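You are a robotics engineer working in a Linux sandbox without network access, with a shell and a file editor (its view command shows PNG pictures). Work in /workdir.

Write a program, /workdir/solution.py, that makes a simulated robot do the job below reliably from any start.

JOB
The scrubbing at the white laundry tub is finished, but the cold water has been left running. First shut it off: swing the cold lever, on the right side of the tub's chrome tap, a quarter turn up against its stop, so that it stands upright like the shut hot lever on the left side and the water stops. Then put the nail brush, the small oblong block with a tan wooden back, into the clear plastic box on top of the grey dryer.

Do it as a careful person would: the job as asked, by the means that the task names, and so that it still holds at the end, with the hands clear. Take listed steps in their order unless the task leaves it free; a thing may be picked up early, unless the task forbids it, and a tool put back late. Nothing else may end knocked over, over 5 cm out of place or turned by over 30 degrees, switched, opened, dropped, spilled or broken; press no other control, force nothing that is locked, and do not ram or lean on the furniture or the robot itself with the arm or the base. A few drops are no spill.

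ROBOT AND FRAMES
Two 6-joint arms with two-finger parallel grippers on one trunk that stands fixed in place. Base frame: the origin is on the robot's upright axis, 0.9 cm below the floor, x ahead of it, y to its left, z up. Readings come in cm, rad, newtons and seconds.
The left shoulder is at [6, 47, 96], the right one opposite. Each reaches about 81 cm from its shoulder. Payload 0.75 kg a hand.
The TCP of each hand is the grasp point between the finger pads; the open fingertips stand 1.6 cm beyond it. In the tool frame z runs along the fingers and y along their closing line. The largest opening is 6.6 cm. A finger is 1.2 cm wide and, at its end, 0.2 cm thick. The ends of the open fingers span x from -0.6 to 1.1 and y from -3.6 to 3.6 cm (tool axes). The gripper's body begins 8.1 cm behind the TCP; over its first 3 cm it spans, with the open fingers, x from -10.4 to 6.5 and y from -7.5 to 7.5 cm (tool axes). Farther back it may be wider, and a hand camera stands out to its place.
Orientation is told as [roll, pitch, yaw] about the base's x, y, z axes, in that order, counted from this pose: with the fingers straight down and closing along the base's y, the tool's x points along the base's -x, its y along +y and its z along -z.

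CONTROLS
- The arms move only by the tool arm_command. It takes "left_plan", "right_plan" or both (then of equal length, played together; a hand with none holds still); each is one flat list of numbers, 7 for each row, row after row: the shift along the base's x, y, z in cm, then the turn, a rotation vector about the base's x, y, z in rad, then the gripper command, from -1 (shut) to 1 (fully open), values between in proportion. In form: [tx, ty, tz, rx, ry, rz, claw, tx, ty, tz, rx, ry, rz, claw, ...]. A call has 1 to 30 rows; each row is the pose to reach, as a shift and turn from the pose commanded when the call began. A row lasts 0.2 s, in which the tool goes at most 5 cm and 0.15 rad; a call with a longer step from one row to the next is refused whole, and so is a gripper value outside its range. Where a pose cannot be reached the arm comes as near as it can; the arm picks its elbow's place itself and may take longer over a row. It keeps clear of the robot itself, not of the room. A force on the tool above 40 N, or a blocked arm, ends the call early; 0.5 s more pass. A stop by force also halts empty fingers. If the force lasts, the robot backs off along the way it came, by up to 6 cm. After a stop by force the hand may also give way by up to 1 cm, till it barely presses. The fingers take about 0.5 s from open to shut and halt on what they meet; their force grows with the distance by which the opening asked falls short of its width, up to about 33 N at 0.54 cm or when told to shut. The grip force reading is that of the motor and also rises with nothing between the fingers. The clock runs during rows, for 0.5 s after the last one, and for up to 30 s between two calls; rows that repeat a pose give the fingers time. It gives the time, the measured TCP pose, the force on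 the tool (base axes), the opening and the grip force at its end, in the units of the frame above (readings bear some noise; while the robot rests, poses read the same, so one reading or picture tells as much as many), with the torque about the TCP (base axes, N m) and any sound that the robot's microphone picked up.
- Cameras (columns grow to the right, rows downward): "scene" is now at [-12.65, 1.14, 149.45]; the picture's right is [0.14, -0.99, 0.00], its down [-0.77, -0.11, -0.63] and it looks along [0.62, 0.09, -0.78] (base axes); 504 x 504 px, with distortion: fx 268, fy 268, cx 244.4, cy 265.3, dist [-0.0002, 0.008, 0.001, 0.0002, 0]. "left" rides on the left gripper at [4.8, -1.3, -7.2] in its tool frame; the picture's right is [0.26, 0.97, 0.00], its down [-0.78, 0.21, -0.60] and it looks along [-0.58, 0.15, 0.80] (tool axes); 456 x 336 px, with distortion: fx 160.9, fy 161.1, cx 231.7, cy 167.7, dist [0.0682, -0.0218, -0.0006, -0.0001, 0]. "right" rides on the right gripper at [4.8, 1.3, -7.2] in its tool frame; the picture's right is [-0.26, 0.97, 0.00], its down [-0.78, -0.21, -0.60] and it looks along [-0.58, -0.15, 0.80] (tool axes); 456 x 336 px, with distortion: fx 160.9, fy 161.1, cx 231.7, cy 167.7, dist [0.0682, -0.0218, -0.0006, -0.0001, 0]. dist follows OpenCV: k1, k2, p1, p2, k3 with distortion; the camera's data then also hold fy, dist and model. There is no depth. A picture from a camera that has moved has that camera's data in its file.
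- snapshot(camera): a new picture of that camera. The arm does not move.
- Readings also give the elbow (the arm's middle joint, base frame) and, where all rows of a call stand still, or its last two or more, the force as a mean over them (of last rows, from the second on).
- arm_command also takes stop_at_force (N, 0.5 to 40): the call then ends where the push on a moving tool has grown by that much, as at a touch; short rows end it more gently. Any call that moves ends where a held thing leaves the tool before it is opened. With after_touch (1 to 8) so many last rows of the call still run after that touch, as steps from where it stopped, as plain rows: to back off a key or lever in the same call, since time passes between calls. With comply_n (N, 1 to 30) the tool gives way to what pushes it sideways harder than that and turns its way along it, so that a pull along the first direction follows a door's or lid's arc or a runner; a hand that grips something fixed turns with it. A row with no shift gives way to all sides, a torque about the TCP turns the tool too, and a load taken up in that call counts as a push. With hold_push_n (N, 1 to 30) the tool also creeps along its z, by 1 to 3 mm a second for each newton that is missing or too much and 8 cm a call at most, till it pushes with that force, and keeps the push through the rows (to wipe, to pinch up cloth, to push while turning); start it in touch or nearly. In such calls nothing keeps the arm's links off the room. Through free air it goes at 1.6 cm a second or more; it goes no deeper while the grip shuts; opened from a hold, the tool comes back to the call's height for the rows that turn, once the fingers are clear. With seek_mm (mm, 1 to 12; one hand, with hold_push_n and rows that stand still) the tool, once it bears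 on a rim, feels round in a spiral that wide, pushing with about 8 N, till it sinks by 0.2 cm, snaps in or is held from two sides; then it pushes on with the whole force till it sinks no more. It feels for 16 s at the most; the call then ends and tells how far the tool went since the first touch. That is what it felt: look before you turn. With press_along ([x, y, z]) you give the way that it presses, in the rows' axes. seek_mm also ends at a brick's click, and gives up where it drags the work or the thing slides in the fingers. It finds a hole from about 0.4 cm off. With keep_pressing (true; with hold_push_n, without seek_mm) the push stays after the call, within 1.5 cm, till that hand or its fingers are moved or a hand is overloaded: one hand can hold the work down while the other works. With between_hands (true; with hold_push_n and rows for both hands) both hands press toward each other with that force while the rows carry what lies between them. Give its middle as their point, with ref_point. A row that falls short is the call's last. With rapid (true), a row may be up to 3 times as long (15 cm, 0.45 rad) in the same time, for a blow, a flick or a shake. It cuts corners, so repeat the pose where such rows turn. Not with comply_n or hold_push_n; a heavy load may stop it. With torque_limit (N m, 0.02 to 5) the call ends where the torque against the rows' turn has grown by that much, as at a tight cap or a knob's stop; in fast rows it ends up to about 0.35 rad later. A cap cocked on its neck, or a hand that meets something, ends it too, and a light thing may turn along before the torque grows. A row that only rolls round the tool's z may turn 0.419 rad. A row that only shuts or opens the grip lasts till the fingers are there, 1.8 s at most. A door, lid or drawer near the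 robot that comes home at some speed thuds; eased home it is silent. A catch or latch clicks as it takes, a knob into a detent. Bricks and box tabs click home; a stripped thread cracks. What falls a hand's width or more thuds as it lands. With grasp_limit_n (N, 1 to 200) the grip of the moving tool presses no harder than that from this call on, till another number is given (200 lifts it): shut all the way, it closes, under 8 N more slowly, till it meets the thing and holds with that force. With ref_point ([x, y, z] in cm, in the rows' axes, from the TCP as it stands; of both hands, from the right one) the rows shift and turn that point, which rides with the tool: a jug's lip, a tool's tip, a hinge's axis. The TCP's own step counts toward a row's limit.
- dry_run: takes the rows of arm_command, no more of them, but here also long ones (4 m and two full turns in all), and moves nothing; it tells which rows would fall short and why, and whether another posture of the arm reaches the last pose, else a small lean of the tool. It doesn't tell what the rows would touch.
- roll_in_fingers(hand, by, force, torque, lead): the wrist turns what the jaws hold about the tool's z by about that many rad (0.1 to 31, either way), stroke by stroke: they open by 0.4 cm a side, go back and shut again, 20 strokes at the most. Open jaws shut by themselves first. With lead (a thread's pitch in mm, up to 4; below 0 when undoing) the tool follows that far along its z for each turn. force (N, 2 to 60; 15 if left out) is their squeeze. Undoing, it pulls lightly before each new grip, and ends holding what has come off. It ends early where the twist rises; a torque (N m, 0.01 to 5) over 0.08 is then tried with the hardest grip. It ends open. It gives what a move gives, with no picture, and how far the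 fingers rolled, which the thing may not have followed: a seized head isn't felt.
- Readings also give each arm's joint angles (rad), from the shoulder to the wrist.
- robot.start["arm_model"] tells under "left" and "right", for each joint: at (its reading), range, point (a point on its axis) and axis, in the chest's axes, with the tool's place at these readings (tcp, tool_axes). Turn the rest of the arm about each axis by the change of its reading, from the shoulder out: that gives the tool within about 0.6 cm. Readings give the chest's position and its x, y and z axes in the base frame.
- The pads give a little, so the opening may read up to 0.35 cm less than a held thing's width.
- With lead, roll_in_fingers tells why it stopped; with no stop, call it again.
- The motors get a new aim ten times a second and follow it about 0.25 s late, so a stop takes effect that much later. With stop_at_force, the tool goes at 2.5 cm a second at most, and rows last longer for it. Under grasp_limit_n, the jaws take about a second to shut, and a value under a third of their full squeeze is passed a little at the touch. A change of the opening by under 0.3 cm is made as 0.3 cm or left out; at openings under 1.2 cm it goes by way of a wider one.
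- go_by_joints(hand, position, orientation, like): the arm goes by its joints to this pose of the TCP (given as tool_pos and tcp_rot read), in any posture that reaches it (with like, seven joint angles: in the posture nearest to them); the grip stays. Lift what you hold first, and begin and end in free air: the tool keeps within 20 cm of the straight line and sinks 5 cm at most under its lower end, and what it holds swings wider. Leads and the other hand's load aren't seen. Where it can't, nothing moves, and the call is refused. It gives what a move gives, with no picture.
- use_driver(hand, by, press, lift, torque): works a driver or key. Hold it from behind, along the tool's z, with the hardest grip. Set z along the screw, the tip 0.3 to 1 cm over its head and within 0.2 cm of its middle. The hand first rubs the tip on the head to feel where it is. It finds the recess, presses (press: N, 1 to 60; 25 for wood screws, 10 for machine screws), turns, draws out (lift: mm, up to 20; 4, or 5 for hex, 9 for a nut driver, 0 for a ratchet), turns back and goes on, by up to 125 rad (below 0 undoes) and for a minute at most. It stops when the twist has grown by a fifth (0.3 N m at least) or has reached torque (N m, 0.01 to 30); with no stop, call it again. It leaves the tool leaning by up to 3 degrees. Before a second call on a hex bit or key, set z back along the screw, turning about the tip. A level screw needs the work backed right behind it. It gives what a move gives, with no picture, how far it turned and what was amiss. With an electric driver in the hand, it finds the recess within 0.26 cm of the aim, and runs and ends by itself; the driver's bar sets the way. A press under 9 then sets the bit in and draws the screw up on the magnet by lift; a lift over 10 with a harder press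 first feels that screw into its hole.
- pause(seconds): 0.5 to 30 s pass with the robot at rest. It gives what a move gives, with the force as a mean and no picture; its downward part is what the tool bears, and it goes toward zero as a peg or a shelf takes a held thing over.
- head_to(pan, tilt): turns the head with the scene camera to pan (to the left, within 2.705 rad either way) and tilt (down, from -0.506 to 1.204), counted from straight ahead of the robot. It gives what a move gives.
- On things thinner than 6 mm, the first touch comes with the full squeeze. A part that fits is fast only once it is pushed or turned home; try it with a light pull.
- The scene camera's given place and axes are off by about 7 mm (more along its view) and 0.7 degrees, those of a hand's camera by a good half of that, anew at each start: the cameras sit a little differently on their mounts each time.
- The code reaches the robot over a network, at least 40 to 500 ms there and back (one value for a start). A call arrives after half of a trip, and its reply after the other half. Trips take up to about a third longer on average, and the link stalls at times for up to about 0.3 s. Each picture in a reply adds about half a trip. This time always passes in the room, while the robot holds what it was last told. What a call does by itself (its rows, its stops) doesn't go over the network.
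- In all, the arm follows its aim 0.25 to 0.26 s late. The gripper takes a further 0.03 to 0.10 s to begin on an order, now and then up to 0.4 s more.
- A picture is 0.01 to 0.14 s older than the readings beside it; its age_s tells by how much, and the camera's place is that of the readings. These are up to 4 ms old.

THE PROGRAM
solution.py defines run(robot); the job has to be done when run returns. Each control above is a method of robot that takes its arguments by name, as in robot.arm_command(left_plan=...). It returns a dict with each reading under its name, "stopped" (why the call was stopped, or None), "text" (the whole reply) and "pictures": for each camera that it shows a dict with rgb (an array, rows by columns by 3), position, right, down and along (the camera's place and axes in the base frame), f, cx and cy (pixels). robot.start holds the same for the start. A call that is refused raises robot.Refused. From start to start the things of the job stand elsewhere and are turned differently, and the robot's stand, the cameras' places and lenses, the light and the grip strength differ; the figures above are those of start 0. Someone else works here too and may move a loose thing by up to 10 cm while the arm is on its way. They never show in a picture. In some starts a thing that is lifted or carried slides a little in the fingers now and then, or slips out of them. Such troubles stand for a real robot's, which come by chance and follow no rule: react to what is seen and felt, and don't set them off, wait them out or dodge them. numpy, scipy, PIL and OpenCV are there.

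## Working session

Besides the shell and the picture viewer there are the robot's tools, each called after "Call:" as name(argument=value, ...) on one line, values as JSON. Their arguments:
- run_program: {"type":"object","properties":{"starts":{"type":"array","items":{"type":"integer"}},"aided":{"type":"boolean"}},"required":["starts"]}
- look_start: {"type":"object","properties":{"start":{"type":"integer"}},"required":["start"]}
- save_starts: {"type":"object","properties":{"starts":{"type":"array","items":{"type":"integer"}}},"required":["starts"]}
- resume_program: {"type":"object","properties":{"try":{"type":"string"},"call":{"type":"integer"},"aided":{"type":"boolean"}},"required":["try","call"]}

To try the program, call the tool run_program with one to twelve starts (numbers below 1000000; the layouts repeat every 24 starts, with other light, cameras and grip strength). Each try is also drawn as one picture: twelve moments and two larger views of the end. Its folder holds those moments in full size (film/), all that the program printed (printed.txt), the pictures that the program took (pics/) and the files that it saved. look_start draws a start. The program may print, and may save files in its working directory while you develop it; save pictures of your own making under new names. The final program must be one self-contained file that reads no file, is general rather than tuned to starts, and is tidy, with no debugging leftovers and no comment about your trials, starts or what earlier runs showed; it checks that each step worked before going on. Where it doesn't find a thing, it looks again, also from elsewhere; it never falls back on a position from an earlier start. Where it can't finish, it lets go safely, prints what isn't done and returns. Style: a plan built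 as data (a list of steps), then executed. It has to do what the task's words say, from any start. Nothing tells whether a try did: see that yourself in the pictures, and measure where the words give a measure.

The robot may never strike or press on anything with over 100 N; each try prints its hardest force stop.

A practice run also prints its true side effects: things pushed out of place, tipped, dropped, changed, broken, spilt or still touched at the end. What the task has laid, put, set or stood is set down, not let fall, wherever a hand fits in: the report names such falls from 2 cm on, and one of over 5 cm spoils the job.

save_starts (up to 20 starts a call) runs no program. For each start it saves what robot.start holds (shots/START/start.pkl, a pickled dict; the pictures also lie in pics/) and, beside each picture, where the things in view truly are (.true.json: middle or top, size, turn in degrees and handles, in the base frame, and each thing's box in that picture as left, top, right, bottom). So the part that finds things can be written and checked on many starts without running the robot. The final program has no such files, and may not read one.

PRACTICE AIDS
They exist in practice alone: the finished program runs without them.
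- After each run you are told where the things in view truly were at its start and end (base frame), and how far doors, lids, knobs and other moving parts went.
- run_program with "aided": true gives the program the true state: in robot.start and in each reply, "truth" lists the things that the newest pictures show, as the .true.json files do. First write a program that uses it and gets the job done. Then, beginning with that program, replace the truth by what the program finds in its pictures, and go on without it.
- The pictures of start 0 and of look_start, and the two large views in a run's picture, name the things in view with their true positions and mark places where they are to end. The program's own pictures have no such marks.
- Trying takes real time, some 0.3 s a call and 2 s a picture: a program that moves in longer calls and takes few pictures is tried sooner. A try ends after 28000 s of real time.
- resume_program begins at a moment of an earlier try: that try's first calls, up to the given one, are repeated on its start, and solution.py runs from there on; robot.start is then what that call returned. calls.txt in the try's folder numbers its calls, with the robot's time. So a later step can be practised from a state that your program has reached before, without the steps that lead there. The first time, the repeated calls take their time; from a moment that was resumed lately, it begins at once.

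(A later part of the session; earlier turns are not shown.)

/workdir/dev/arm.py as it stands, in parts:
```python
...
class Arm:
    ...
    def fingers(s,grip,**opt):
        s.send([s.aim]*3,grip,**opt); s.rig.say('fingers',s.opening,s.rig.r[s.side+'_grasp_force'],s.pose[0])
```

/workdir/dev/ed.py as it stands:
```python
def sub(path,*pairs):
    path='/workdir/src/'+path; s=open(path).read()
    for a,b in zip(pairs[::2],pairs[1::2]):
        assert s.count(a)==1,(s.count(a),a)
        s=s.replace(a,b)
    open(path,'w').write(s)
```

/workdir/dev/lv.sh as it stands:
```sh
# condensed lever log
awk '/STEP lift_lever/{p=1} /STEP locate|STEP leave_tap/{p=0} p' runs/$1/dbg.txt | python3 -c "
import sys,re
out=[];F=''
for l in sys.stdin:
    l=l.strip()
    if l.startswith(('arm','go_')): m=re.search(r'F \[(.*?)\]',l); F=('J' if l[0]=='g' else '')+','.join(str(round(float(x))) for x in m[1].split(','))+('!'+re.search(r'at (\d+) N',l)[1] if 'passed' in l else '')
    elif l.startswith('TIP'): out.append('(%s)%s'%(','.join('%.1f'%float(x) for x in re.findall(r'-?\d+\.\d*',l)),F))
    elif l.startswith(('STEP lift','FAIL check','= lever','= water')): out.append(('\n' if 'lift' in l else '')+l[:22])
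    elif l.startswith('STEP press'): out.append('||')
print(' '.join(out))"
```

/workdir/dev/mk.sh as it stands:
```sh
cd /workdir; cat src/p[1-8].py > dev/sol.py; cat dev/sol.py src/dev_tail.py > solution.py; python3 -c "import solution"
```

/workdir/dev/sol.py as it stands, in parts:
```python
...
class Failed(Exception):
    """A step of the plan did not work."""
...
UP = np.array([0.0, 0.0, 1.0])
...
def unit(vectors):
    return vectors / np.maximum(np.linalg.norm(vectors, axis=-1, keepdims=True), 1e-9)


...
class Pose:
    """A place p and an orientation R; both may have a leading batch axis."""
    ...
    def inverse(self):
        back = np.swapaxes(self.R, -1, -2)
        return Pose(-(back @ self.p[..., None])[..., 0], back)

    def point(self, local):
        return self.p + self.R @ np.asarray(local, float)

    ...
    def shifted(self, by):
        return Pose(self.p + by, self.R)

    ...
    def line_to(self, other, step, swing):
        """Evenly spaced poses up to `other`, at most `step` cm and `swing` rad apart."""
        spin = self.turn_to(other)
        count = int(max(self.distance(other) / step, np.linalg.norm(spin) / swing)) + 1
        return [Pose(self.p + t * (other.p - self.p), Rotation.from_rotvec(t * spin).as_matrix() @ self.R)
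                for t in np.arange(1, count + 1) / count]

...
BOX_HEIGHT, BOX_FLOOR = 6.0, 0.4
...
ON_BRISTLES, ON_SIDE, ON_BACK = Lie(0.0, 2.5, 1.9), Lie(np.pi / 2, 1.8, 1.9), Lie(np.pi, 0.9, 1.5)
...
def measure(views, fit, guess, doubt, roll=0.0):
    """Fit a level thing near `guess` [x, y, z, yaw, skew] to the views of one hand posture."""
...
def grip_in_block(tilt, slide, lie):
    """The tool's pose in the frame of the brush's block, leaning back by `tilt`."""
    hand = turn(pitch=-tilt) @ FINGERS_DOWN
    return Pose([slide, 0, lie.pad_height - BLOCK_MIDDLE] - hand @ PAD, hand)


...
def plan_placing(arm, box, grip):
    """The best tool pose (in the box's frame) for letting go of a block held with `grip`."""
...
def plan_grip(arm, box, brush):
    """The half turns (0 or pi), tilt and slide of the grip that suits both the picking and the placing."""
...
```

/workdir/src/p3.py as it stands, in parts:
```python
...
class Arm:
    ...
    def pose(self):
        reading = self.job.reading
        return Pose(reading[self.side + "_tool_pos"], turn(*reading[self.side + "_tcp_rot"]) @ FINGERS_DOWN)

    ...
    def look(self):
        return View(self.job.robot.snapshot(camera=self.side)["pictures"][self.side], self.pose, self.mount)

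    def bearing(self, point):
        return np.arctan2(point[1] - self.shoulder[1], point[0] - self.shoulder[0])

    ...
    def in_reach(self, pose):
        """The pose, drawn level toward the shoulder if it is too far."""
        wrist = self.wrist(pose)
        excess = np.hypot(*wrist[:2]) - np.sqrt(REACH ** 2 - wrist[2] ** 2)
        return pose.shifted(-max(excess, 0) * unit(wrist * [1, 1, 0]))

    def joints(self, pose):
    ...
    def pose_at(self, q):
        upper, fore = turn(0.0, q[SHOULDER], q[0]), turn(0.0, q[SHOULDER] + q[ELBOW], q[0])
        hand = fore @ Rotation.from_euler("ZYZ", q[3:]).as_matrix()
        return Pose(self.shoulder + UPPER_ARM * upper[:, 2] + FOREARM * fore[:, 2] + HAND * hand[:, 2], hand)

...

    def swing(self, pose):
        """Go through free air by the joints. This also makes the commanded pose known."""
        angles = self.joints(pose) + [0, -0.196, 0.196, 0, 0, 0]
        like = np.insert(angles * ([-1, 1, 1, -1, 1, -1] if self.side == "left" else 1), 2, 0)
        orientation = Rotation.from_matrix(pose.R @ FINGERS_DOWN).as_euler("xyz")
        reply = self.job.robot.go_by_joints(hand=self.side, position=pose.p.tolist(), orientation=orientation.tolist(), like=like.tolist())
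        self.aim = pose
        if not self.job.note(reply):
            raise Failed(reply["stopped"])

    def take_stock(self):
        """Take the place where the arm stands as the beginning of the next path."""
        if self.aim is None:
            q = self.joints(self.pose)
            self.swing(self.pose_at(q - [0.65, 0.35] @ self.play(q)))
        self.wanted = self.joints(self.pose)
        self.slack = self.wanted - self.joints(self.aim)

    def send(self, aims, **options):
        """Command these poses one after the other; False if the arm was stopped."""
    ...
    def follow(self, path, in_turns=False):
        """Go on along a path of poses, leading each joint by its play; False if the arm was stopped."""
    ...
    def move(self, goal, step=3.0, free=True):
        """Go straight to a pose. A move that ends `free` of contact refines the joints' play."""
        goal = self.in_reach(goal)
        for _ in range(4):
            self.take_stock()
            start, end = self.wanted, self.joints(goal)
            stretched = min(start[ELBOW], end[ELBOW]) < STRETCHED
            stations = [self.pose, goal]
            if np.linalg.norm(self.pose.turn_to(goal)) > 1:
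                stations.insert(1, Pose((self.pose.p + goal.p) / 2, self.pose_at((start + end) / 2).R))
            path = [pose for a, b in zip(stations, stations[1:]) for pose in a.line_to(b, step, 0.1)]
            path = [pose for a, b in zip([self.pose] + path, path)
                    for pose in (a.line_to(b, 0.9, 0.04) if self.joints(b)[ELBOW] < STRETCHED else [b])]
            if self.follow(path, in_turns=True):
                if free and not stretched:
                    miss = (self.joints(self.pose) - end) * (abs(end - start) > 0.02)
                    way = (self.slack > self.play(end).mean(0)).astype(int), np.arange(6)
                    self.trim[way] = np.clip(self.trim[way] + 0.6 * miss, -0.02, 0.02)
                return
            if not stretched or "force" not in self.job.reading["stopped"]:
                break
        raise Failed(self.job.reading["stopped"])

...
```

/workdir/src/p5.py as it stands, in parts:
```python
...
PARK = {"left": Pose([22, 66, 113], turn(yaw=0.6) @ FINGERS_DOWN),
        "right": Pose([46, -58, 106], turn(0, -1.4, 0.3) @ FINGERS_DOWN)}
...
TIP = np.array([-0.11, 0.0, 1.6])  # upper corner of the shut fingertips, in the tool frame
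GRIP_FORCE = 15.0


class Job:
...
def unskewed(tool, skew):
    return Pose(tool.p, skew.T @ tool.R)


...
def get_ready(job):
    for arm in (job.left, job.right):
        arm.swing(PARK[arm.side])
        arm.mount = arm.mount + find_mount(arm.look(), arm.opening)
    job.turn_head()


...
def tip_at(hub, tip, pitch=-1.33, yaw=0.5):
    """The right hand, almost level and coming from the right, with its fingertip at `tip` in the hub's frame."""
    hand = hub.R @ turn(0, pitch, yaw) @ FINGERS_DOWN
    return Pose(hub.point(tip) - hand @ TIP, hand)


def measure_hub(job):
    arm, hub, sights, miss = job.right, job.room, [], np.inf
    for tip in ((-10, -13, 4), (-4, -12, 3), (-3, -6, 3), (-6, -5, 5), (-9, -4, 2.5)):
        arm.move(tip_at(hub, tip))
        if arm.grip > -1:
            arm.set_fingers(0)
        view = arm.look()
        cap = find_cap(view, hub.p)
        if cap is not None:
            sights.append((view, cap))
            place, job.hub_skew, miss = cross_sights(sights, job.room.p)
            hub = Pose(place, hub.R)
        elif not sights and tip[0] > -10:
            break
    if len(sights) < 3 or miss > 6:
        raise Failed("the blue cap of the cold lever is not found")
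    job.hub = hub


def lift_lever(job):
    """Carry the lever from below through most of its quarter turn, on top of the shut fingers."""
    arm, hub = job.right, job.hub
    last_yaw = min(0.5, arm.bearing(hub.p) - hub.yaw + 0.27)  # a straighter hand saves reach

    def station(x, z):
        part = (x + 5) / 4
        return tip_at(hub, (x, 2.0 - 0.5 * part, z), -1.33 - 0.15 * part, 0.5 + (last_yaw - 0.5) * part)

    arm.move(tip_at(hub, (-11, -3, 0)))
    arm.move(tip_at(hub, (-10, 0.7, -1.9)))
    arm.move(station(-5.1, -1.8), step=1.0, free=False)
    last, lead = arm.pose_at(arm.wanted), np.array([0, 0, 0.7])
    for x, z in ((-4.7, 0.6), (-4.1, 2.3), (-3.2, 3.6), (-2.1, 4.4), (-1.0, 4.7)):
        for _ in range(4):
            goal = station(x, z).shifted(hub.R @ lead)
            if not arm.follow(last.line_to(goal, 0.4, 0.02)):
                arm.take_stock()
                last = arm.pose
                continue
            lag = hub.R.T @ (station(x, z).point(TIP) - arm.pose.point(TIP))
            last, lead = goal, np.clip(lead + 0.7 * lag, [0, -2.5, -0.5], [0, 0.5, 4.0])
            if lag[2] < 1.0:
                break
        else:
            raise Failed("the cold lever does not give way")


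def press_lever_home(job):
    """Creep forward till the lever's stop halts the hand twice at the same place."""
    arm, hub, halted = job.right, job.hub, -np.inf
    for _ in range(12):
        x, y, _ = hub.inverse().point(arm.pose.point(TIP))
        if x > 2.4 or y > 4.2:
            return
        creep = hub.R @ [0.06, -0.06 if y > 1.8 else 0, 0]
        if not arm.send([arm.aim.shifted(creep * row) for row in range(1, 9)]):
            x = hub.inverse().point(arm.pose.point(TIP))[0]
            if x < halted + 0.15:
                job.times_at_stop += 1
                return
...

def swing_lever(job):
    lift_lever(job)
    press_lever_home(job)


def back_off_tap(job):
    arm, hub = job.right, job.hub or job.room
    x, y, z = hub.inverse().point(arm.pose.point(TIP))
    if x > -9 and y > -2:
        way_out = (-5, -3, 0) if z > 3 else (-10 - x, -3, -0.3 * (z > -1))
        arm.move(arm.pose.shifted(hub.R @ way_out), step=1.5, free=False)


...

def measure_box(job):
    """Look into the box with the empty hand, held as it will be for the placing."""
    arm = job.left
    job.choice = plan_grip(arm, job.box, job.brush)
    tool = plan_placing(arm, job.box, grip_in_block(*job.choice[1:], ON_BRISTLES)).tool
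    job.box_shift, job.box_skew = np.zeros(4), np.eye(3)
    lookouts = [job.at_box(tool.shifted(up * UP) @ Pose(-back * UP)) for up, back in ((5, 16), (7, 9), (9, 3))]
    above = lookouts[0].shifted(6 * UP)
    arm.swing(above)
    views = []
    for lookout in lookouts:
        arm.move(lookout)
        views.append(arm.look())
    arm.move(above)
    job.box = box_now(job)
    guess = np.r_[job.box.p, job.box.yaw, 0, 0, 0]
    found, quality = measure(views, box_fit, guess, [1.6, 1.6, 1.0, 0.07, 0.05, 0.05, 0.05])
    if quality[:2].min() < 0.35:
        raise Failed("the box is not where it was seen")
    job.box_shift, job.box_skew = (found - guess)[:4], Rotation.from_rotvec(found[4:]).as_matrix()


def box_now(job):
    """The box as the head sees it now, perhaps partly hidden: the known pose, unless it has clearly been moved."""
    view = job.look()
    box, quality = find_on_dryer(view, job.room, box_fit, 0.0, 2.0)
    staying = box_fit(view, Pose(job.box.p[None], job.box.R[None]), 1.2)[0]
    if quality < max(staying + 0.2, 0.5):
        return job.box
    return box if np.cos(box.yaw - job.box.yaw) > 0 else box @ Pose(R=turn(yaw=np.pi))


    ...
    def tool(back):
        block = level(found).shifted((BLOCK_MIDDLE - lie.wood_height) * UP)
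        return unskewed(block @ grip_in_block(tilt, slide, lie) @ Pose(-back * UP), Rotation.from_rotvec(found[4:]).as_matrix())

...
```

View /workdir/dev/z.png

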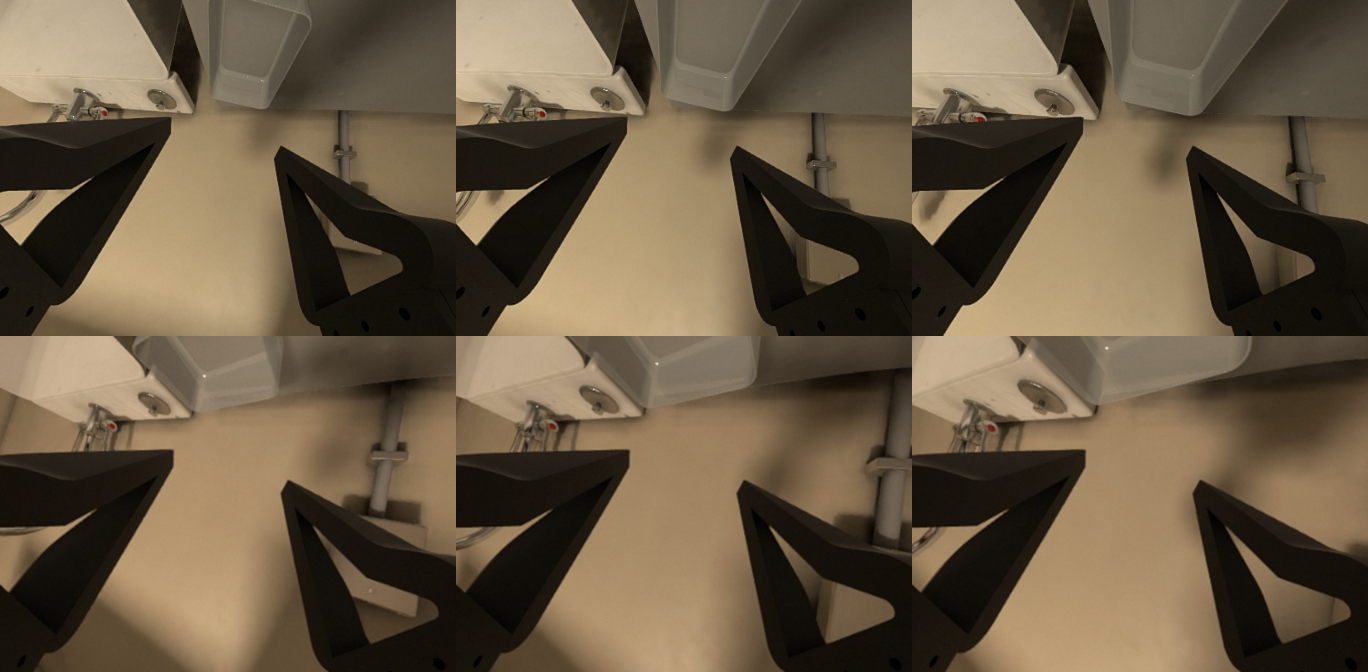

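View /workdir/runs/014_start30/film.png

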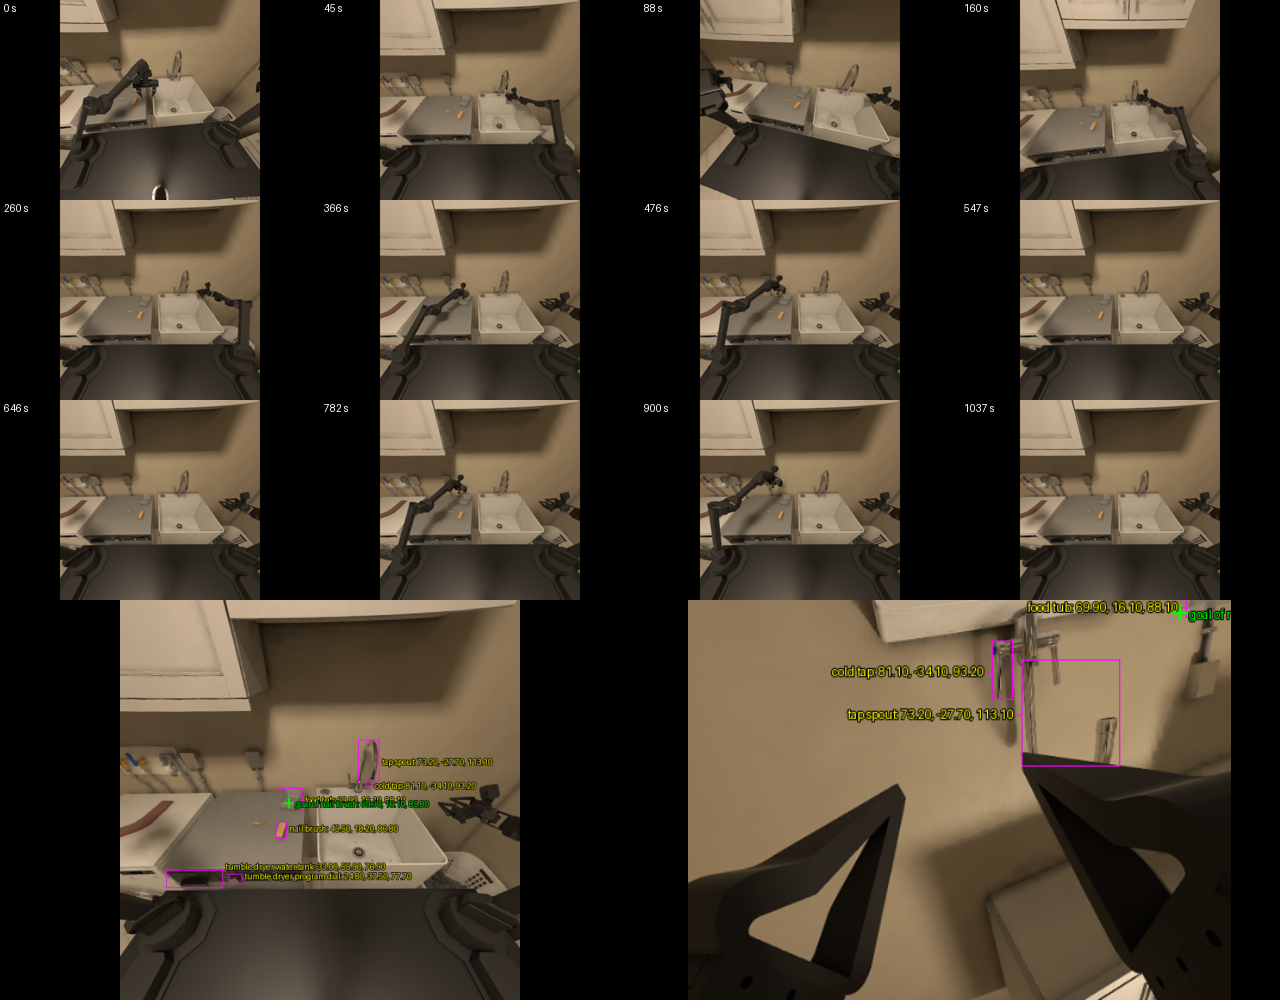

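```bash
cd /workdir && for s in 26 30; do echo == $s; sh dev/lv.sh 014_start$s | tail -n +4; done; for s in 26 30 27; do grep -E "TIP|STOP" runs/011_start$s/dbg.txt | cut -c1-110; echo; done; sed -n 18,26p runs/014_start30/calls.txt | cut -c1-200
```

```text
== 26
STEP lift_lever (-10.8,-3.4,-0.4)19,-5,-8 (-10.0,0.7,-2.1)-9,1,5 (-4.9,1.8,-1.4)-20,2,5 (-4.6,1.9,1.3)3,-1,-8 (-3.9,1.8,2.7)-1,-2,-8 (-3.2,1.7,3.6)3,-3,-8 (-2.1,1.6,4.4)-22,-1,2 (-0.9,1.7,4.9)-22,-1,4 || (-0.5,1.7,5.1)-28,0,4 (0.0,1.8,5.2)-27,1,3 (0.5,1.8,5.3)-29,-1,5 (0.8,1.9,5.3)-28,1,6 (1.3,2.1,5.3)8,0,0!40 (1.2,2.1,5.3)J1,0,-1 (1.4,2.2,5.7)-33,1,5 (1.7,2.5,5.9)13,0,-1!40 (1.7,2.5,5.8)J0,0,0 (2.0,2.7,6.6)-29,1,6 (2.4,3.0,6.7)-32,3,7 (2.7,3.5,6.7)12,1,-1!40 (2.7,3.4,6.7)J-2,0,1 = lever_lean 0.08 FAIL check_lever the c 
STEP lift_lever (-11.1,-2.9,-0.4)19,-6,-7 (-10.2,0.8,-2.1)-14,2,4 (-5.2,2.0,-2.2)-19,1,6 (-4.7,2.2,1.1)5,-1,-7 (-4.2,1.9,2.3)-1,-2,-8 (-3.3,1.8,3.6)0,-1,-6 (-2.3,1.6,4.5)-19,0,4 (-1.2,1.5,4.6)-21,-1,4 || (-0.7,1.6,4.5)-22,0,4 (-0.1,1.6,4.5)-22,0,4 (0.4,1.5,4.6)-23,-1,4 (0.9,1.7,4.6)-23,-1,6 (1.2,1.9,4.6)-33,0,5 (1.4,2.6,4.6)-9,0,5!68 (1.5,2.5,4.6)J7,-1,0 (1.7,2.5,5.1)-25,1,6 (2.2,2.9,5.1)-21,3,6 (2.7,3.4,5.1)-37,3,11 = lever_lean 0.07 FAIL check_lever the c
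== 30
STEP lift_lever (-11.1,-2.9,0.1)19,-2,-8 (-10.0,0.7,-1.9)-16,-2,6 (-5.2,2.2,-1.8)-22,-2,7 (-5.0,2.3,-0.5)-2,-1,-14 (-5.0,2.3,-0.4)0,0,-16 (-4.9,1.3,0.3)8,-1,-17 (-4.2,1.2,1.6)-2,-6,-16 (-3.2,1.6,3.7)-20,-5,-3 (-2.2,2.8,6.8)-22,-2,4 (-1.3,2.9,7.2)-26,2,9 || (-0.8,3.0,7.4)-29,3,9 (-0.5,3.0,7.5)-28,4,10 (-0.0,3.0,7.6)-26,6,10 (0.4,3.0,7.6)-27,5,10 (0.8,2.8,7.2)-29,7,9 (1.3,2.8,7.2)-27,8,9 (1.4,3.0,7.2)10,2,0!40 (1.4,3.0,7.2)J14,0,-1 (1.6,3.2,7.9)-30,-1,5 (1.9,3.8,8.0)3,0,0!40 (1.9,3.8,8.1)J2,0,0 (2.2,4.0,8.8)-31,-1,7 (2.4,4.4,8.8)-35,0,10 = lever_lean 0.09 FAIL check_lever the c 
STEP lift_lever (-10.9,-3.2,0.5)19,-1,-7 (-9.7,0.6,-1.8)-18,-2,5 (-5.1,1.9,-1.8)-21,-2,6 (-4.8,1.9,1.1)-2,-2,-8 (-4.1,1.9,2.5)-3,0,-7 (-3.2,1.8,3.7)-22,-2,4 (-2.1,1.5,4.4)-17,-3,4 (-1.1,1.4,4.5)-22,-4,6 || (-0.6,1.5,4.5)-21,-3,4 (-0.1,1.5,4.5)-25,-3,4 (0.5,1.6,4.7)-29,-4,5 (0.8,2.1,4.7)-36,-6,9 (0.8,2.6,4.6)-1,0,3!62 (0.8,2.4,4.5)J-3,0,2 (1.0,2.4,5.1)-28,-2,6 (1.1,2.6,5.2)4,0,0!40 (1.1,2.6,5.2)J2,-1,0 (1.2,2.6,5.2)-2,-3,2!40 = lever_lean 0.07 = water_runs False
TIP [-5.26  2.01 -2.6 ] F [-22.8, 1.0, 4.0] true 
STOP stopped in row 5 (right hand): the force on the tool passed its limit at 40 N (the readings are from afte
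TIP [-5.31  1.91 -2.38] F [-2.4, -1.3, -0.8] true 

TIP [-4.99  1.57 -2.68] F [-24.6, -4.1, 4.2] true 
STOP stopped in row 4 (right hand): the force on the tool passed its limit at 40 N (the readings are from afte
TIP [-5.36  1.61 -2.53] F [-1.5, 0.1, 0.8] true 
STOP stopped in row 5 (left hand): the held thing left the tool; the commanded pose is now the measured one

TIP [-5.18  1.68 -2.76] F [-23.7, -3.8, 3.2] true 
TIP [-5.06  1.8   0.97] F [-3.5, -0.3, -14.5] true 
TIP [-3.87  1.82  2.98] F [-23.6, -0.5, -0.2] true 
TIP [-1.93  1.92  4.61] F [-27.2, -0.5, 4.4] true 
TIP [0.1  2.36 5.17] F [-29.9, 1.1, 7.6] true 4.6
TIP [0.44 2.39 5.22] F [-31.3, 2.3, 6.5] true 0.2
STOP stopped in row 2 (right hand): the force on the tool passed its limit at 60 N (the readings are from afte
TIP [0.48 2.58 5.14] F [-9.4, 2.1, 5.2] true -0.0

18 27.3 s snapshot
19 28.5 s arm_command
20 29.7 s arm_command
21 31.4 s arm_command
22 33.8 s arm_command
23 35.7 s arm_command
24 36.5 s go_by_joints
25 39.5 s arm_command
26 40.2 s go_by_joints
```

```bash
cd /workdir && grep -h -B4 "^FAIL" runs/014_start{26,30,34,28}/dbg.txt | grep -B4 -E "FAIL (leave_tap|check_lever stopped|measure_box stop|pick_brush stop|lift_brush|leave_dryer|put_back)" | cut -c1-190 | head -40; awk '/STEP locate_things/{p=1} p' runs/014_start28/dbg.txt | head -16; awk '/STEP locate_things/{p=1} p' runs/014_start34/dbg.txt | grep -v "arm l\|plan_placing\|snap" | head -40 | cut -c1-160
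```

```text
FAIL lift_lever the cold lever does not give way
FAIL swing_lever the cold lever does not give way
STEP leave_tap
   arm r 8 t 118.5 [ 76.93 -45.03  95.17] F [-27.9, 1.4, 4.1] op 0.0 STOP stopped in row 2 (right hand): the force on the tool passed its limit at 40 N (the reading
FAIL leave_tap stopped in row 2 (right hand): the force on the tool passed its limit at 40 N (the readings are from after the stop); the commanded pose is now the measured one
--
FAIL lift_lever the cold lever does not give way
FAIL swing_lever the cold lever does not give way
STEP leave_tap
   arm r 6 t 44.9 [ 75.24 -36.21  91.05] F [-25.7, -2.1, 3.8] op 0.05 STOP stopped in row 2 (right hand): the force on the tool passed its limit at 40 N (the reading
FAIL leave_tap stopped in row 2 (right hand): the force on the tool passed its limit at 40 N (the readings are from after the stop); the commanded pose is now the measured one
STEP locate_things
  snap 10 scene
= find_room <[ 75.02 -23.    90.88] [0. 0. 1.]> 0.86
= find_on_dryer <[68.13 24.94 84.83] [  0.   0. 108.]> 1.17
= find_on_dryer <[38.24 40.79 87.33] [ 0.  0. 37.]> 0.63
STEP measure_box
= plan_placing -3.68 <[ 0.71 -0.66  4.79] [162.  19.  -6.]> 0.48 1.78
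= plan_placing -2.91 <[ 0.5  -0.99  4.36] [164.  24.  -3.]> 0.40 1.33
= plan_placing -2.56 <[ 0.7  -1.07  4.11] [167.  29.  -5.]> 0.40 1.08
= plan_placing -2.36 <[ 0.6  -0.73  3.73] [-179.   37.   11.]> 0.29 0.69
= plan_placing -2.46 <[ 1.61 -1.04  3.78] [166.  26.  -8.]> 0.41 0.83
= plan_placing -2.25 <[ 1.58 -0.94  3.78] [167.  27.  -8.]> 0.37 0.73
= plan_grip 0.00 0.50 0
= plan_placing -2.36 <[ 0.6  -0.73  3.73] [-179.   37.   11.]> 0.29 0.69
STEP leave_dryer
   go_ l 0 t 92.0 [ 22.3   66.28 112.52] F [6.7, 5.0, 3.6] op 6.61 
STEP locate_things
= find_room <[ 79.47 -33.23  91.04] [ 0.  0. -1.]> 0.76
= find_on_dryer <[74.08 17.55 84.99] [  0.   0. 105.]> 1.12
= find_on_dryer <[40.58 23.46 87.49] [ 0.  0. 52.]> 0.62
STEP measure_box
= plan_grip 0.00 0 0
   go_ l 0 t 133.8 [ 63.32  26.73 111.05] F [-18.0, 4.8, -6.2] op 6.6 
    err [-0.11  0.01 -0.38] reach 52.0
    err [-0.23 -0.01 -0.43] reach 55.5
    err [-0.18 -0.02 -1.  ] reach 59.0
    err [-0.26  0.06 -0.41] reach 54.9
= find_on_dryer <[73.54 17.7  84.99] [ 0.  0. 96.]> 1.14
= measure [79.53 15.53 78.63  1.74 -0.04 -0.04  0.13] [0.48 0.5  0.19]
STEP pick_brush
   go_ l 0 t 179.0 [41.04 23.65 98.6 ] F [14.7, -10.0, 0.2] op 6.6 
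    err [-0.05  0.07 -0.05] reach 46.5
= measure [39.42 25.07 81.2   0.88 -0.03 -0.01  0.01] [0.32]
= measure [41.24 23.64 80.54  0.9  -0.01 -0.   -0.  ] [0.32]
= measure [39.61 25.79 79.63  0.88 -0.03 -0.01  0.01] [0.32]
FAIL pick_brush the brush is not where it was seen
STEP leave_dryer
    err [ 0.06 -0.04  0.08] reach 47.2
    err [-0.03 -0.06  0.21] reach 51.5
   go_ l 0 t 186.2 [ 22.42  66.32 112.43] F [8.4, 8.1, 6.3] op 6.6 
STEP locate_things
= find_room <[ 79.4  -33.26  91.13] [ 0.  0. -1.]> 0.77
= find_on_dryer <[73.76 17.53 85.08] [ 0.  0. 97.]> 1.12
= find_on_dryer <[40.51 23.44 87.58] [ 0.  0. 52.]> 0.62
STEP measure_box
= plan_grip 0.00 0 0
   go_ l 0 t 192.6 [ 63.37  26.12 110.24] F [-16.5, 4.4, -4.1] op 6.6 
    err [ 0.   -0.08  0.  ] reach 50.9
    err [-0.09 -0.01 -0.55] reach 54.9
    err [-0.12 -0.07 -0.78] reach 58.6
    err [-0.03 -0.12 -0.3 ] reach 53.6
= find_on_dryer <[73.92 17.7  85.08] [ 0.  0. 99.]> 1.13
= measure [75.52 14.77 82.23  1.63  0.06 -0.09 -0.05] [0.39 0.3  0.14]
FAIL measure_box the box is not where it was seen
STEP leave_dryer
   go_ l 0 t 234.4 [ 22.47  66.32 112.39] F [7.6, 9.0, 6.0] op 6.6 
```

```bash
cd /workdir/dev && cat > z.py <<'E'
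from ed import sub
s=open('/workdir/src/p5.py').read()
a=s.index('def lift_lever'); b=s.index('def swing_lever')
new='''def lift_lever(job):
    """Carry the lever from below through most of its quarter turn, on top of the shut fingers.

    The arm is stiff along its reach and soft upward: going ahead sets the pace, aiming high gives the lift."""
    arm, hub = job.right, job.hub
    last_yaw = min(0.5, arm.bearing(hub.p) - hub.yaw + 0.27)  # a straighter hand saves reach

    def station(x, z):
        part = (x + 5) / 4
        return tip_at(hub, (x, 1.9 - 0.5 * part, z), -1.33 - 0.15 * part, 0.5 + (last_yaw - 0.5) * part)

    arm.move(tip_at(hub, (-11, -3, 0)))
    arm.move(tip_at(hub, (-10, 0.7, -2.0)))
    arm.move(station(-5.3, -2.0), step=1.0, free=False)
    last = arm.pose_at(arm.wanted)
    for x, z, lift in LEVER_ARC:
        goal = station(x, z + lift)
        for _ in range(3):
            if arm.follow(last.line_to(goal, 0.25, 0.01)):
                last = goal
                break
            arm.take_stock()
            last = arm.pose
        if tip_place(job)[2] < z - 2.5:
            raise Failed("the cold lever does not give way")


def press_lever_home(job):
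    """Creep ahead till a whole push no longer moves the lever, which lies on the slanted side of the fingers."""
    arm = job.right
    for _ in range(9):
        before, afresh = tip_place(job), arm.aim is None
        if before[0] > 2.4 or before[1] > 4.0:
            return
        arm.take_stock()
        creep = job.hub.R @ [0.05, -0.05 * (before[1] > 1.8), -0.04 * (before[2] > 5.5)]
        whole = arm.send([arm.aim.shifted(creep * row) for row in range(1, 15)])
        if (whole or afresh) and (tip_place(job) - before) @ [1, -0.9 * (tip_place(job)[1] > before[1]), 0] < 0.15:
            job.times_at_stop += 1
            return


'''
s=s[:a]+new+s[b:]
a=s.index('def measure_box'); b=s.index('def box_now')
new='''def measure_box(job):
    """Close in on the box with the empty hand, held as it will be for the placing, and measure it between the fingers."""
    arm = job.left
    job.choice = plan_grip(arm, job.box, job.brush)
    hand = job.box.R @ plan_placing(arm, job.box, grip_in_block(*job.choice[1:], ON_BRISTLES)).tool.R
    found = guess = np.r_[job.box.p, job.box.yaw, 0, 0, 0]
    views = []

    def lookout(distance):
        place = found[:3] + BOX_HEIGHT / 2 * UP - hand @ (LEFT_CAMERA + distance * BETWEEN_FINGERS)
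        place[2] = max(place[2], found[2] + BOX_HEIGHT + 4.5)
        return unskewed(Pose(place, hand), Rotation.from_rotvec(found[4:]).as_matrix())

    arm.swing(lookout(33).shifted(3 * UP))
    for distance in (33, 25, 19):
        arm.move(lookout(distance))
        views.append(arm.look())
        found, quality = measure(views, box_fit, guess, [1.8, 1.6, 1.0, 0.09, 0.05, 0.05, 0.05])
        if quality.min() < 0.35:
            raise Failed("the box is not where it was seen")
    arm.move(lookout(33))
    job.box_shift, job.box_skew = (found - guess)[:4], Rotation.from_rotvec(found[4:]).as_matrix()


'''
s=s[:a]+new+s[b:]
open('/workdir/src/p5.py','w').write(s)
sub('p5.py','''def measure_hub(job):''','''def tip_place(job):
    return (job.hub or job.room).inverse().point(job.right.pose.point(TIP))


def measure_hub(job):''',
'''    x, y, z = hub.inverse().point(arm.pose.point(TIP))
    if x > -9''','''    x, y, z = tip_place(job)
    if x > -9''',
'''GRIP_FORCE = 15.0
''','''LEVER_ARC = [(-4.9, -0.4, 1.6), (-4.5, 0.7, 1.6), (-4.0, 1.6, 1.5), (-3.4, 2.6, 1.3), (-2.7, 3.4, 1.1),
             (-1.9, 4.0, 0.8), (-1.1, 4.4, 0.5)]  # x and z of the fingertip from the hub, and how much higher it aims
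LEFT_CAMERA, BETWEEN_FINGERS = np.array([4.8, -1.3, -7.2]), unit(np.array([-3.3, 1.3, 8.8]))  # in the tool frame
GRIP_FORCE = 15.0
''')
sub('p3.py','''    def swing(self, pose):
        """Go through free air by the joints. This also makes the commanded pose known."""
        angles''','''    def go_by_joints(self, pose):
        """This also makes the commanded pose known."""
        angles''',
'''    def take_stock(self):''','''    def swing(self, pose):
        """Go through free air by the joints, a wide way in several parts."""
        start, end = self.joints(self.pose), self.joints(self.in_reach(pose))
        for q in np.linspace(start, end, int(abs(end - start)[0] / 0.9) + 2)[1:]:
            self.go_by_joints(self.pose_at(q))

    def take_stock(self):''',
'''self.swing(self.pose_at(q - [0.65''','''self.go_by_joints(self.pose_at(q - [0.65''',
'''        for _ in range(4):
            self.take_stock()''','''        for stops in range(4):
            self.take_stock()''',
'''            if not stretched or "force" not in self.job.reading["stopped"]:''','''            if (stops and not stretched) or "force" not in self.job.reading["stopped"]:''')
sub('p5.py','''        arm.swing(PARK[arm.side])
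        arm.mount''','''        arm.go_by_joints(PARK[arm.side])
        arm.mount''')
E
python3 z.py && cd .. && sh dev/mk.sh
```

```text
(no output)
```

Call:
run_program(starts=[26,30,34,28], aided=true)

```text
start 26: the program ran to its end; ended at 230 s after 108 calls; force stops 1, the hardest at 56 N; side effects: none; picture: runs/015_start26/film.png
truly, at the start (base frame, cm): cold tap middle [79.7, -44.3, 91.8], turned to 85.0 degrees (shut 0.0, open 85.0); nail brush middle [30.4, 16.2, 87.3], turned 160.0 degrees; food tub middle [45.1, 4.9, 88.6], turned -173.0 degrees; tumble dryer water tank middle [32.7, 45.2, 77.5], slid to 0.0 (shut 0.0, open 20.0); clothes peg middle [44.6, 26.0, 86.1], turned -89.0 degrees; tumble dryer program dial middle [24.7, 26.7, 78.3], turned to 0.0 degrees (shut 0.0, open 315.0); washing machine start button middle [26.9, 65.8, 76.7], slid to -0.0 (shut 0.0, open 0.2)
truly, at the end (base frame, cm): cold tap middle [81.7, -44.3, 93.7], turned to -0.0 degrees (shut 0.0, open 85.0); nail brush middle [46.1, 5.0, 87.7], turned 98.0 degrees; food tub middle [45.1, 4.8, 88.6], turned -173.0 degrees; tap spout middle [73.8, -38.0, 113.6], turned to -0.0 degrees (shut 0.0, open 60.0); tumble dryer water tank middle [32.7, 45.2, 77.5], slid to 0.0 (shut 0.0, open 20.0)
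truly, parts that move: cold tap turns from 0 (shut) to 85 (open) degrees: 85 at the start, -0 to 85 on the way, -0 at the end; tumble dryer water tank slides from 0 (shut) to 200 (open) mm: 0 at the start, 0 to 0 on the way, 0 at the end; tumble dryer program dial turns from 0 (shut) to 315 (open) degrees: 0 at the start, 0 to 0 on the way, 0 at the end; washing machine start button slides from 0 (shut) to 2 (open) mm: -0 at the start, -0 to -0 on the way, -0 at the end; washing machine program dial turns from 0 (shut) to 315 (open) degrees: 0 at the start, 0 to 0 on the way, 0 at the end; tap spout turns from 0 (shut) to 60 (open) degrees: 0 at the start, 0 to 0 on the way, -0 at the end; hot tap turns from 0 (shut) to 85 (open) degrees: 0 at the start, 0 to 0 on the way, 0 at the end; tumble dryer power button slides from 0 (shut) to 2 (open) mm: -0 at the start, -0 to -0 on the way, -0 at the end
pick_brush: the brush is not where it was seen
Done: the cold water is off and the nail brush lies in the box.

start 30: the program ran to its end; ended at 306 s after 153 calls; force stops 6, the hardest at 40 N; side effects: none; picture: runs/015_start30/film.png
truly, at the start (base frame, cm): cold tap middle [79.0, -34.1, 91.3], turned to 85.0 degrees (shut 0.0, open 85.0); nail brush middle [45.5, 18.5, 86.8], turned 165.0 degrees; food tub middle [67.3, 16.6, 88.1], turned -105.0 degrees; clothes peg middle [52.1, 32.2, 85.5], turned -90.0 degrees
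truly, at the end (base frame, cm): cold tap middle [81.1, -34.1, 93.2], turned to -0.0 degrees (shut 0.0, open 85.0); nail brush middle [73.5, 13.8, 87.2], turned 161.0 degrees; food tub middle [72.7, 14.5, 88.1], turned -105.0 degrees; tumble dryer water tank middle [33.0, 55.9, 76.9], slid to 0.0 (shut 0.0, open 20.0); tap spout middle [73.2, -27.7, 113.1], turned to 0.0 degrees (shut 0.0, open 60.0); tumble dryer program dial middle [24.8, 37.5, 77.7], turned to 0.0 degrees (shut 0.0, open 315.0)
truly, parts that move: cold tap turns from 0 (shut) to 85 (open) degrees: 85 at the start, -0 to 85 on the way, -0 at the end; tumble dryer water tank slides from 0 (shut) to 200 (open) mm: 0 at the start, 0 to 0 on the way, 0 at the end; tumble dryer program dial turns from 0 (shut) to 315 (open) degrees: 0 at the start, 0 to 0 on the way, 0 at the end; tap spout turns from 0 (shut) to 60 (open) degrees: 0 at the start, 0 to 0 on the way, 0 at the end; hot tap turns from 0 (shut) to 85 (open) degrees: 0 at the start, 0 to 0 on the way, 0 at the end
swing_lever: the cold lever does not give way
lower_into_box: the brush cannot be set down in the box as it is held
Done: the cold water is off and the nail brush lies in the box.

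start 34: the program ran to its end; ended at 492 s after 282 calls; force stops 2, the hardest at 56 N; side effects: suede brush was dropped, not set down; nail brush was let fall 8 cm into its place; picture: runs/015_start34/film.png
truly, at the start (base frame, cm): cold tap middle [76.2, -33.7, 91.3], turned to 85.0 degrees (shut 0.0, open 85.0); nail brush middle [38.8, 22.3, 86.8], turned 52.0 degrees; food tub middle [70.1, 16.3, 88.1], turned -175.0 degrees; tap spout middle [70.6, -27.2, 113.1], turned to 0.0 degrees (shut 0.0, open 60.0); hot tap middle [78.5, -21.0, 93.1], turned to 0.0 degrees (shut 0.0, open 85.0)
truly, at the end (base frame, cm): cold tap middle [78.3, -33.7, 93.1], turned to -0.0 degrees (shut 0.0, open 85.0); nail brush middle [38.4, 24.7, 86.9], turned 93.0 degrees; food tub middle [70.1, 16.3, 88.1], turned -175.0 degrees; tumble dryer water tank middle [32.4, 57.4, 76.9], slid to 0.0 (shut 0.0, open 20.0); tap spout middle [70.6, -27.2, 113.1], turned to -0.0 degrees (shut 0.0, open 60.0); tumble dryer program dial middle [23.8, 39.3, 77.7], turned to 0.0 degrees (shut 0.0, open 315.0)
truly, parts that move: cold tap turns from 0 (shut) to 85 (open) degrees: 85 at the start, -0 to 85 on the way, -0 at the end; tap spout turns from 0 (shut) to 60 (open) degrees: 0 at the start, 0 to 0 on the way, -0 at the end; hot tap turns from 0 (shut) to 85 (open) degrees: 0 at the start, 0 to 0 on the way, 0 at the end; tumble dryer water tank slides from 0 (shut) to 200 (open) mm: 0 at the start, 0 to 0 on the way, 0 at the end; tumble dryer program dial turns from 0 (shut) to 315 (open) degrees: 0 at the start, 0 to 0 on the way, 0 at the end
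lower_into_box: the brush cannot be set down in the box as it is held
lower_into_box: the brush cannot be set down in the box as it is held
lower_into_box: the brush cannot be set down in the box as it is held
lift_brush: stopped in row 8 (left hand): the held thing left the tool; the commanded pose is now the measured one
lower_into_box: the brush cannot be set down in the box as it is held
lower_into_box: the brush cannot be set down in the box as it is held
lower_into_box: the brush cannot be set down in the box as it is held
Not done: put the nail brush into the box

start 28: the program ran to its end; ended at 236 s after 101 calls; force stops 1, the hardest at 57 N; side effects: none; picture: runs/015_start28/film.png
truly, at the start (base frame, cm): cold tap middle [74.0, -21.7, 90.3], turned to 85.0 degrees (shut 0.0, open 85.0); nail brush middle [40.0, 42.2, 85.8], turned 37.0 degrees; food tub middle [68.5, 26.0, 87.1], turned 18.0 degrees
truly, at the end (base frame, cm): cold tap middle [76.1, -21.7, 92.2], turned to -0.0 degrees (shut 0.0, open 85.0); nail brush middle [68.5, 27.0, 86.2], turned -58.0 degrees; food tub middle [68.3, 26.5, 87.1], turned 17.0 degrees; tumble dryer water tank middle [28.5, 68.5, 76.0], slid to 0.0 (shut 0.0, open 20.0); tumble dryer program dial middle [20.2, 50.2, 76.8], turned to 0.0 degrees (shut 0.0, open 315.0)
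truly, parts that move: cold tap turns from 0 (shut) to 85 (open) degrees: 85 at the start, -0 to 85 on the way, -0 at the end; tumble dryer water tank slides from 0 (shut) to 200 (open) mm: 0 at the start, 0 to 0 on the way, 0 at the end; tumble dryer program dial turns from 0 (shut) to 315 (open) degrees: 0 at the start, 0 to 0 on the way, 0 at the end; tap spout turns from 0 (shut) to 60 (open) degrees: 0 at the start, 0 to 0 on the way, -0 at the end; hot tap turns from 0 (shut) to 85 (open) degrees: 0 at the start, 0 to 0 on the way, 0 at the end
pick_brush: the brush is not where it was seen
Done: the cold water is off and the nail brush lies in the box.
```

```bash
cd /workdir && cat > dev/bl.sh <<'E'
# condensed brush log
awk '/STEP locate_things/{p=1} p' runs/$1/dbg.txt | python3 -c "
import sys,re
L=[re.sub(r'\s+',' ',l.strip()).replace('[ ','[') for l in sys.stdin]
step=''
for i,l in enumerate(L):
    nx=L[i+1] if i+1<len(L) else ''
    if l.startswith('STEP'): step=l[5:]
    if l.startswith(('snap','= find_room')): continue
    if l.startswith(('arm','go_')) and 'STOP' not in l: continue
    if l.startswith('= plan_placing') and step=='measure_box' and nx.startswith('= plan'): continue
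    if l.startswith('= measure') and step=='pick_brush' and L[i-1].startswith('= measure'): continue
    if l.startswith('err') and max(abs(float(x)) for x in re.findall(r'-?\d+\.\d*',l)[:3])<.6: continue
    print(l[:125])"
E
sh dev/lv.sh 015_start30; sh dev/lv.sh 015_start26; sh dev/bl.sh 015_start34 | head -32; sh dev/bl.sh 015_start30 | head -80
```

```text
STEP lift_lever (-11.0,-2.6,0.4)16,-1,-6 (-10.0,0.8,-2.1)-18,-2,5 (-5.4,1.9,-2.7)-25,-4,5 (-5.4,1.9,-2.8)7,-2,-20 (-4.8,1.6,-2.0)10,-2,-22 
STEP lift_lever (-10.9,-3.2,-0.1)20,-2,-8 (-9.8,0.6,-2.1)-18,-1,4 (-5.4,2.1,-1.9)-20,-2,4 (-5.2,2.0,-0.5)0,-2,-14 (-4.6,1.9,0.9)-3,-2,-13 (-4.1,1.9,1.9)-2,-1,-12 (-3.6,1.8,2.6)-27,-4,2 (-2.9,1.8,3.4)-27,-4,3 (-2.1,1.8,3.9)-28,-4,3 (-1.3,1.8,4.4)-29,-3,6 || (-0.5,1.9,4.7)-30,-4,6 (0.1,2.0,4.8)-29,-2,6 (0.7,2.0,5.0)-30,0,8 (0.8,2.0,5.0)0,-2,0!40 (0.8,2.1,5.0)J11,0,0 (1.0,2.3,5.4)2,-1,1!40 = lever_lean 0.09 = water_runs False

STEP lift_lever (-11.1,-3.1,-0.4)18,-5,-7 (-9.9,0.8,-2.1)-15,1,5 (-5.5,1.6,-2.4)-23,0,3 (-5.0,1.3,-0.1)21,-6,-15 (-4.5,1.2,1.0)4,-3,-13 (-4.1,1.2,1.7)0,-5,-13 (-3.5,1.1,2.6)3,-4,-13 (-2.8,1.1,3.4)-25,-2,2 (-2.0,1.1,4.0)-28,-1,4 (-1.3,1.3,4.4)-28,-2,4 || (-0.5,1.5,4.7)-28,-1,3 (0.3,1.6,4.9)-27,-1,3 (1.0,1.8,5.0)-30,0,6 (1.5,2.5,5.0)-2,-1,1!56 (1.5,2.4,5.0)J0,-1,-1 (2.0,2.7,5.7)-30,1,6 (2.7,3.3,5.6)-37,5,10 = lever_lean 0.05 = water_runs False
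STEP locate_things
= find_on_dryer <[74.1 17.34 85.49] [0. 0. 93.]> 1.12
= find_on_dryer <[40.6 23.03 87.99] [0. 0. 52.]> 0.63
STEP measure_box
= plan_grip 0.00 0 0
= plan_placing -7.46 <[2.27 0.56 5.84] [-179. 54. 89.]> 0.31 2.97
= measure [71.41 16.52 85.43 1.63 -0.01 -0.03 0.01] [1.18]
= measure [70.8 16.4 84.52 1.65 -0.01 0.02 0. ] [1.16 1.08]
= measure [70.36 16.23 84.83 1.67 -0.03 0.01 0.01] [1.14 1.1 1.1 ]
STEP pick_brush
= measure [39.6 22.66 87.82 0.89 0.02 -0.05 0.01] [0.65]
= measure [38.92 22.33 87.67 0.89 0. -0.01 0.01] [0.64 0.64]
= measure [38.94 22.34 87.56 0.9 0. -0.01 0.01] [0.64 0.64 0.66]
= measure [38.9 22.33 87.49 0.91 0. -0.01 0.03] [0.63 0.64 0.66 0.62]
STEP lift_brush
= find_in_hand <[0.6 -0.01 0.06] [180. 0. -179.]> 0.75
STEP lower_into_box
= plan_placing -6.18 <[1.31 0.12 5.91] [-179. 48. 32.]> 0.39 2.79
FAIL lower_into_box the brush cannot be set down in the box as it is held
STEP leave_dryer
STEP put_back
STEP locate_things
= find_on_dryer <[73.98 17.15 85.49] [0. 0. 96.]> 1.09
= find_on_dryer <[39.96 23.52 87.99] [0. 0. 53.]> 0.63
STEP measure_box
= plan_grip 0.00 0 0
= plan_placing -8.32 <[0.16 0.39 5.91] [-174. 54. 53.]> 0.12 3.04
= measure [71.72 16.43 85.41 1.67 -0. -0.05 0.04] [1.07]
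= measure [71.56 16.38 84.54 1.64 0.03 -0.03 0.03] [1.02 0.95]
= measure [70.96 16.23 84.45 1.67 -0. 0.02 0.02] [1.04 0.93 0.92]
STEP pick_brush
= measure [38.1 23.46 87.7 0.9 0.04 0.01 0. ] [0.66]
STEP locate_things
= find_on_dryer <[67.67 15.21 87.7 ] [0. 0. 171.]> 1.04
= find_on_dryer <[44.34 16.71 90.2 ] [0. 0. 166.]> 0.65
STEP measure_box
= plan_grip 3.14 0.50 0
= plan_placing -2.24 <[0.46 0.63 3.88] [178. 39. -12.]> 0.27 0.85
= measure [68.3 15.51 86.93 2.84 -0.02 -0.05 0.01] [0.97]
= measure [67.55 15.92 84.37 2.94 -0.02 0.04 0.01] [0.89 0.98]
= measure [72.53 13.61 87.08 2.91 -0.04 -0.1 -0.01] [0.74 0.46 0.74]
STEP pick_brush
= measure [45.63 17.75 88.65 6.01 -0.02 -0.04 0.01] [0.69]
= measure [45.32 18.1 87.76 6.02 -0. 0.01 0.03] [0.7 0.68]
= measure [45.23 18. 87.62 6.02 -0.01 0.02 0.03] [0.69 0.68 0.65]
= measure [45.23 18. 87.61 6.02 -0.01 0.02 0.02] [0.69 0.68 0.65 0.57]
STEP lift_brush
= find_in_hand <[0.93 0. 1.37] [-0. -29. -179.]> 0.71
STEP lower_into_box
= plan_placing -4.77 <[0.44 0.72 4.95] [-179. 53. -7.]> 0.08 2.02
err [-2.98 1.54 -0.47] reach 62.2
= find_in_hand <[0.91 -0.01 1.43] [0. -29. 180.]> 0.70
= find_on_dryer <[73.11 13.34 87.7 ] [0. 0. 167.]> 0.85
= plan_placing -13.37 <[2.14 -1.49 6.88] [177. 71. -7.]> -0.12 4.05
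FAIL lower_into_box the brush cannot be set down in the box as it is held
STEP leave_dryer
STEP put_back
STEP locate_things
= find_on_dryer <[72.91 13.28 87.74] [0. 0. 165.]> 1.07
= find_on_dryer <[44.56 16.11 90.24] [0. 0. 167.]> 0.65
STEP measure_box
= plan_grip 3.14 0.50 0
= plan_placing -4.94 <[0.96 0.51 4.83] [-178. 53. -2.]> -0.01 1.89
= measure [72.83 12.91 86.27 2.88 -0.03 -0.03 0.01] [1.18]
= measure [73.09 13.62 85.72 2.85 -0.02 -0.01 0.04] [1.14 1.07]
= measure [73.1 13.92 85.64 2.91 -0.02 -0.01 0.05] [1.13 1.01 0.92]
STEP pick_brush
= measure [45.55 17.24 87.93 6.03 -0.01 0. 0.01] [0.68]
= measure [45.46 17.43 87.62 6.04 -0.01 0.02 0.02] [0.68 0.67]
= measure [45.45 17.39 87.56 6.04 -0.01 0.02 0.03] [0.68 0.67 0.64]
= measure [45.43 17.39 87.6 6.05 -0.01 0.02 0.03] [0.68 0.67 0.63 0.54]
STEP lift_brush
= find_in_hand <[0.1 -0.02 0. ] [-180. -29. -180.]> 0.67
STEP lower_into_box
= plan_placing -4.94 <[0.46 0.75 5. ] [-179. 54. -7.]> 0.08 2.10
err [-0.93 0.91 -1.25] reach 60.4
= find_in_hand <[0.04 -0.05 0.11] [-180. -28. -180.]> 0.62
= find_on_dryer <[73.11 13.12 87.74] [0. 0. 165.]> 0.80
err [-0.13 0.13 -0.75] reach 59.4
= find_in_hand <[0.05 -0.05 0.11] [-180. -28. -180.]> 0.64
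= find_on_dryer <[73.38 13.34 87.74] [0. 0. 165.]> 0.76
err [0.02 -0.11 -0.65] reach 59.0
STEP let_go
STEP leave_dryer
arm l 30 t 274.9 [71.75 13.61 90.81] F [-16.0, 7.7, 2.8] op 4.63 STOP stopped in row 9 (left hand): the force on the tool pas
arm l 10 t 283.6 [71.52 14.32 97.38] F [8.1, -3.5, 6.7] op 4.63 STOP stopped in row 5 (left hand): the force on the tool pass
arm l 7 t 285.4 [71.29 14.56 98.63] F [-2.8, 2.0, 4.1] op 4.63 STOP stopped in row 3 (left hand): the force on the tool passe
err [-1.6 1.6 0.15] reach 61.1
STEP check_brush
STEP locate_things
= find_on_dryer <[72.95 13.43 87.73] [0. 0. -19.]> 1.07
= find_on_dryer <[73.12 12.13 90.23] [0. 0. 164.]> 0.65
```

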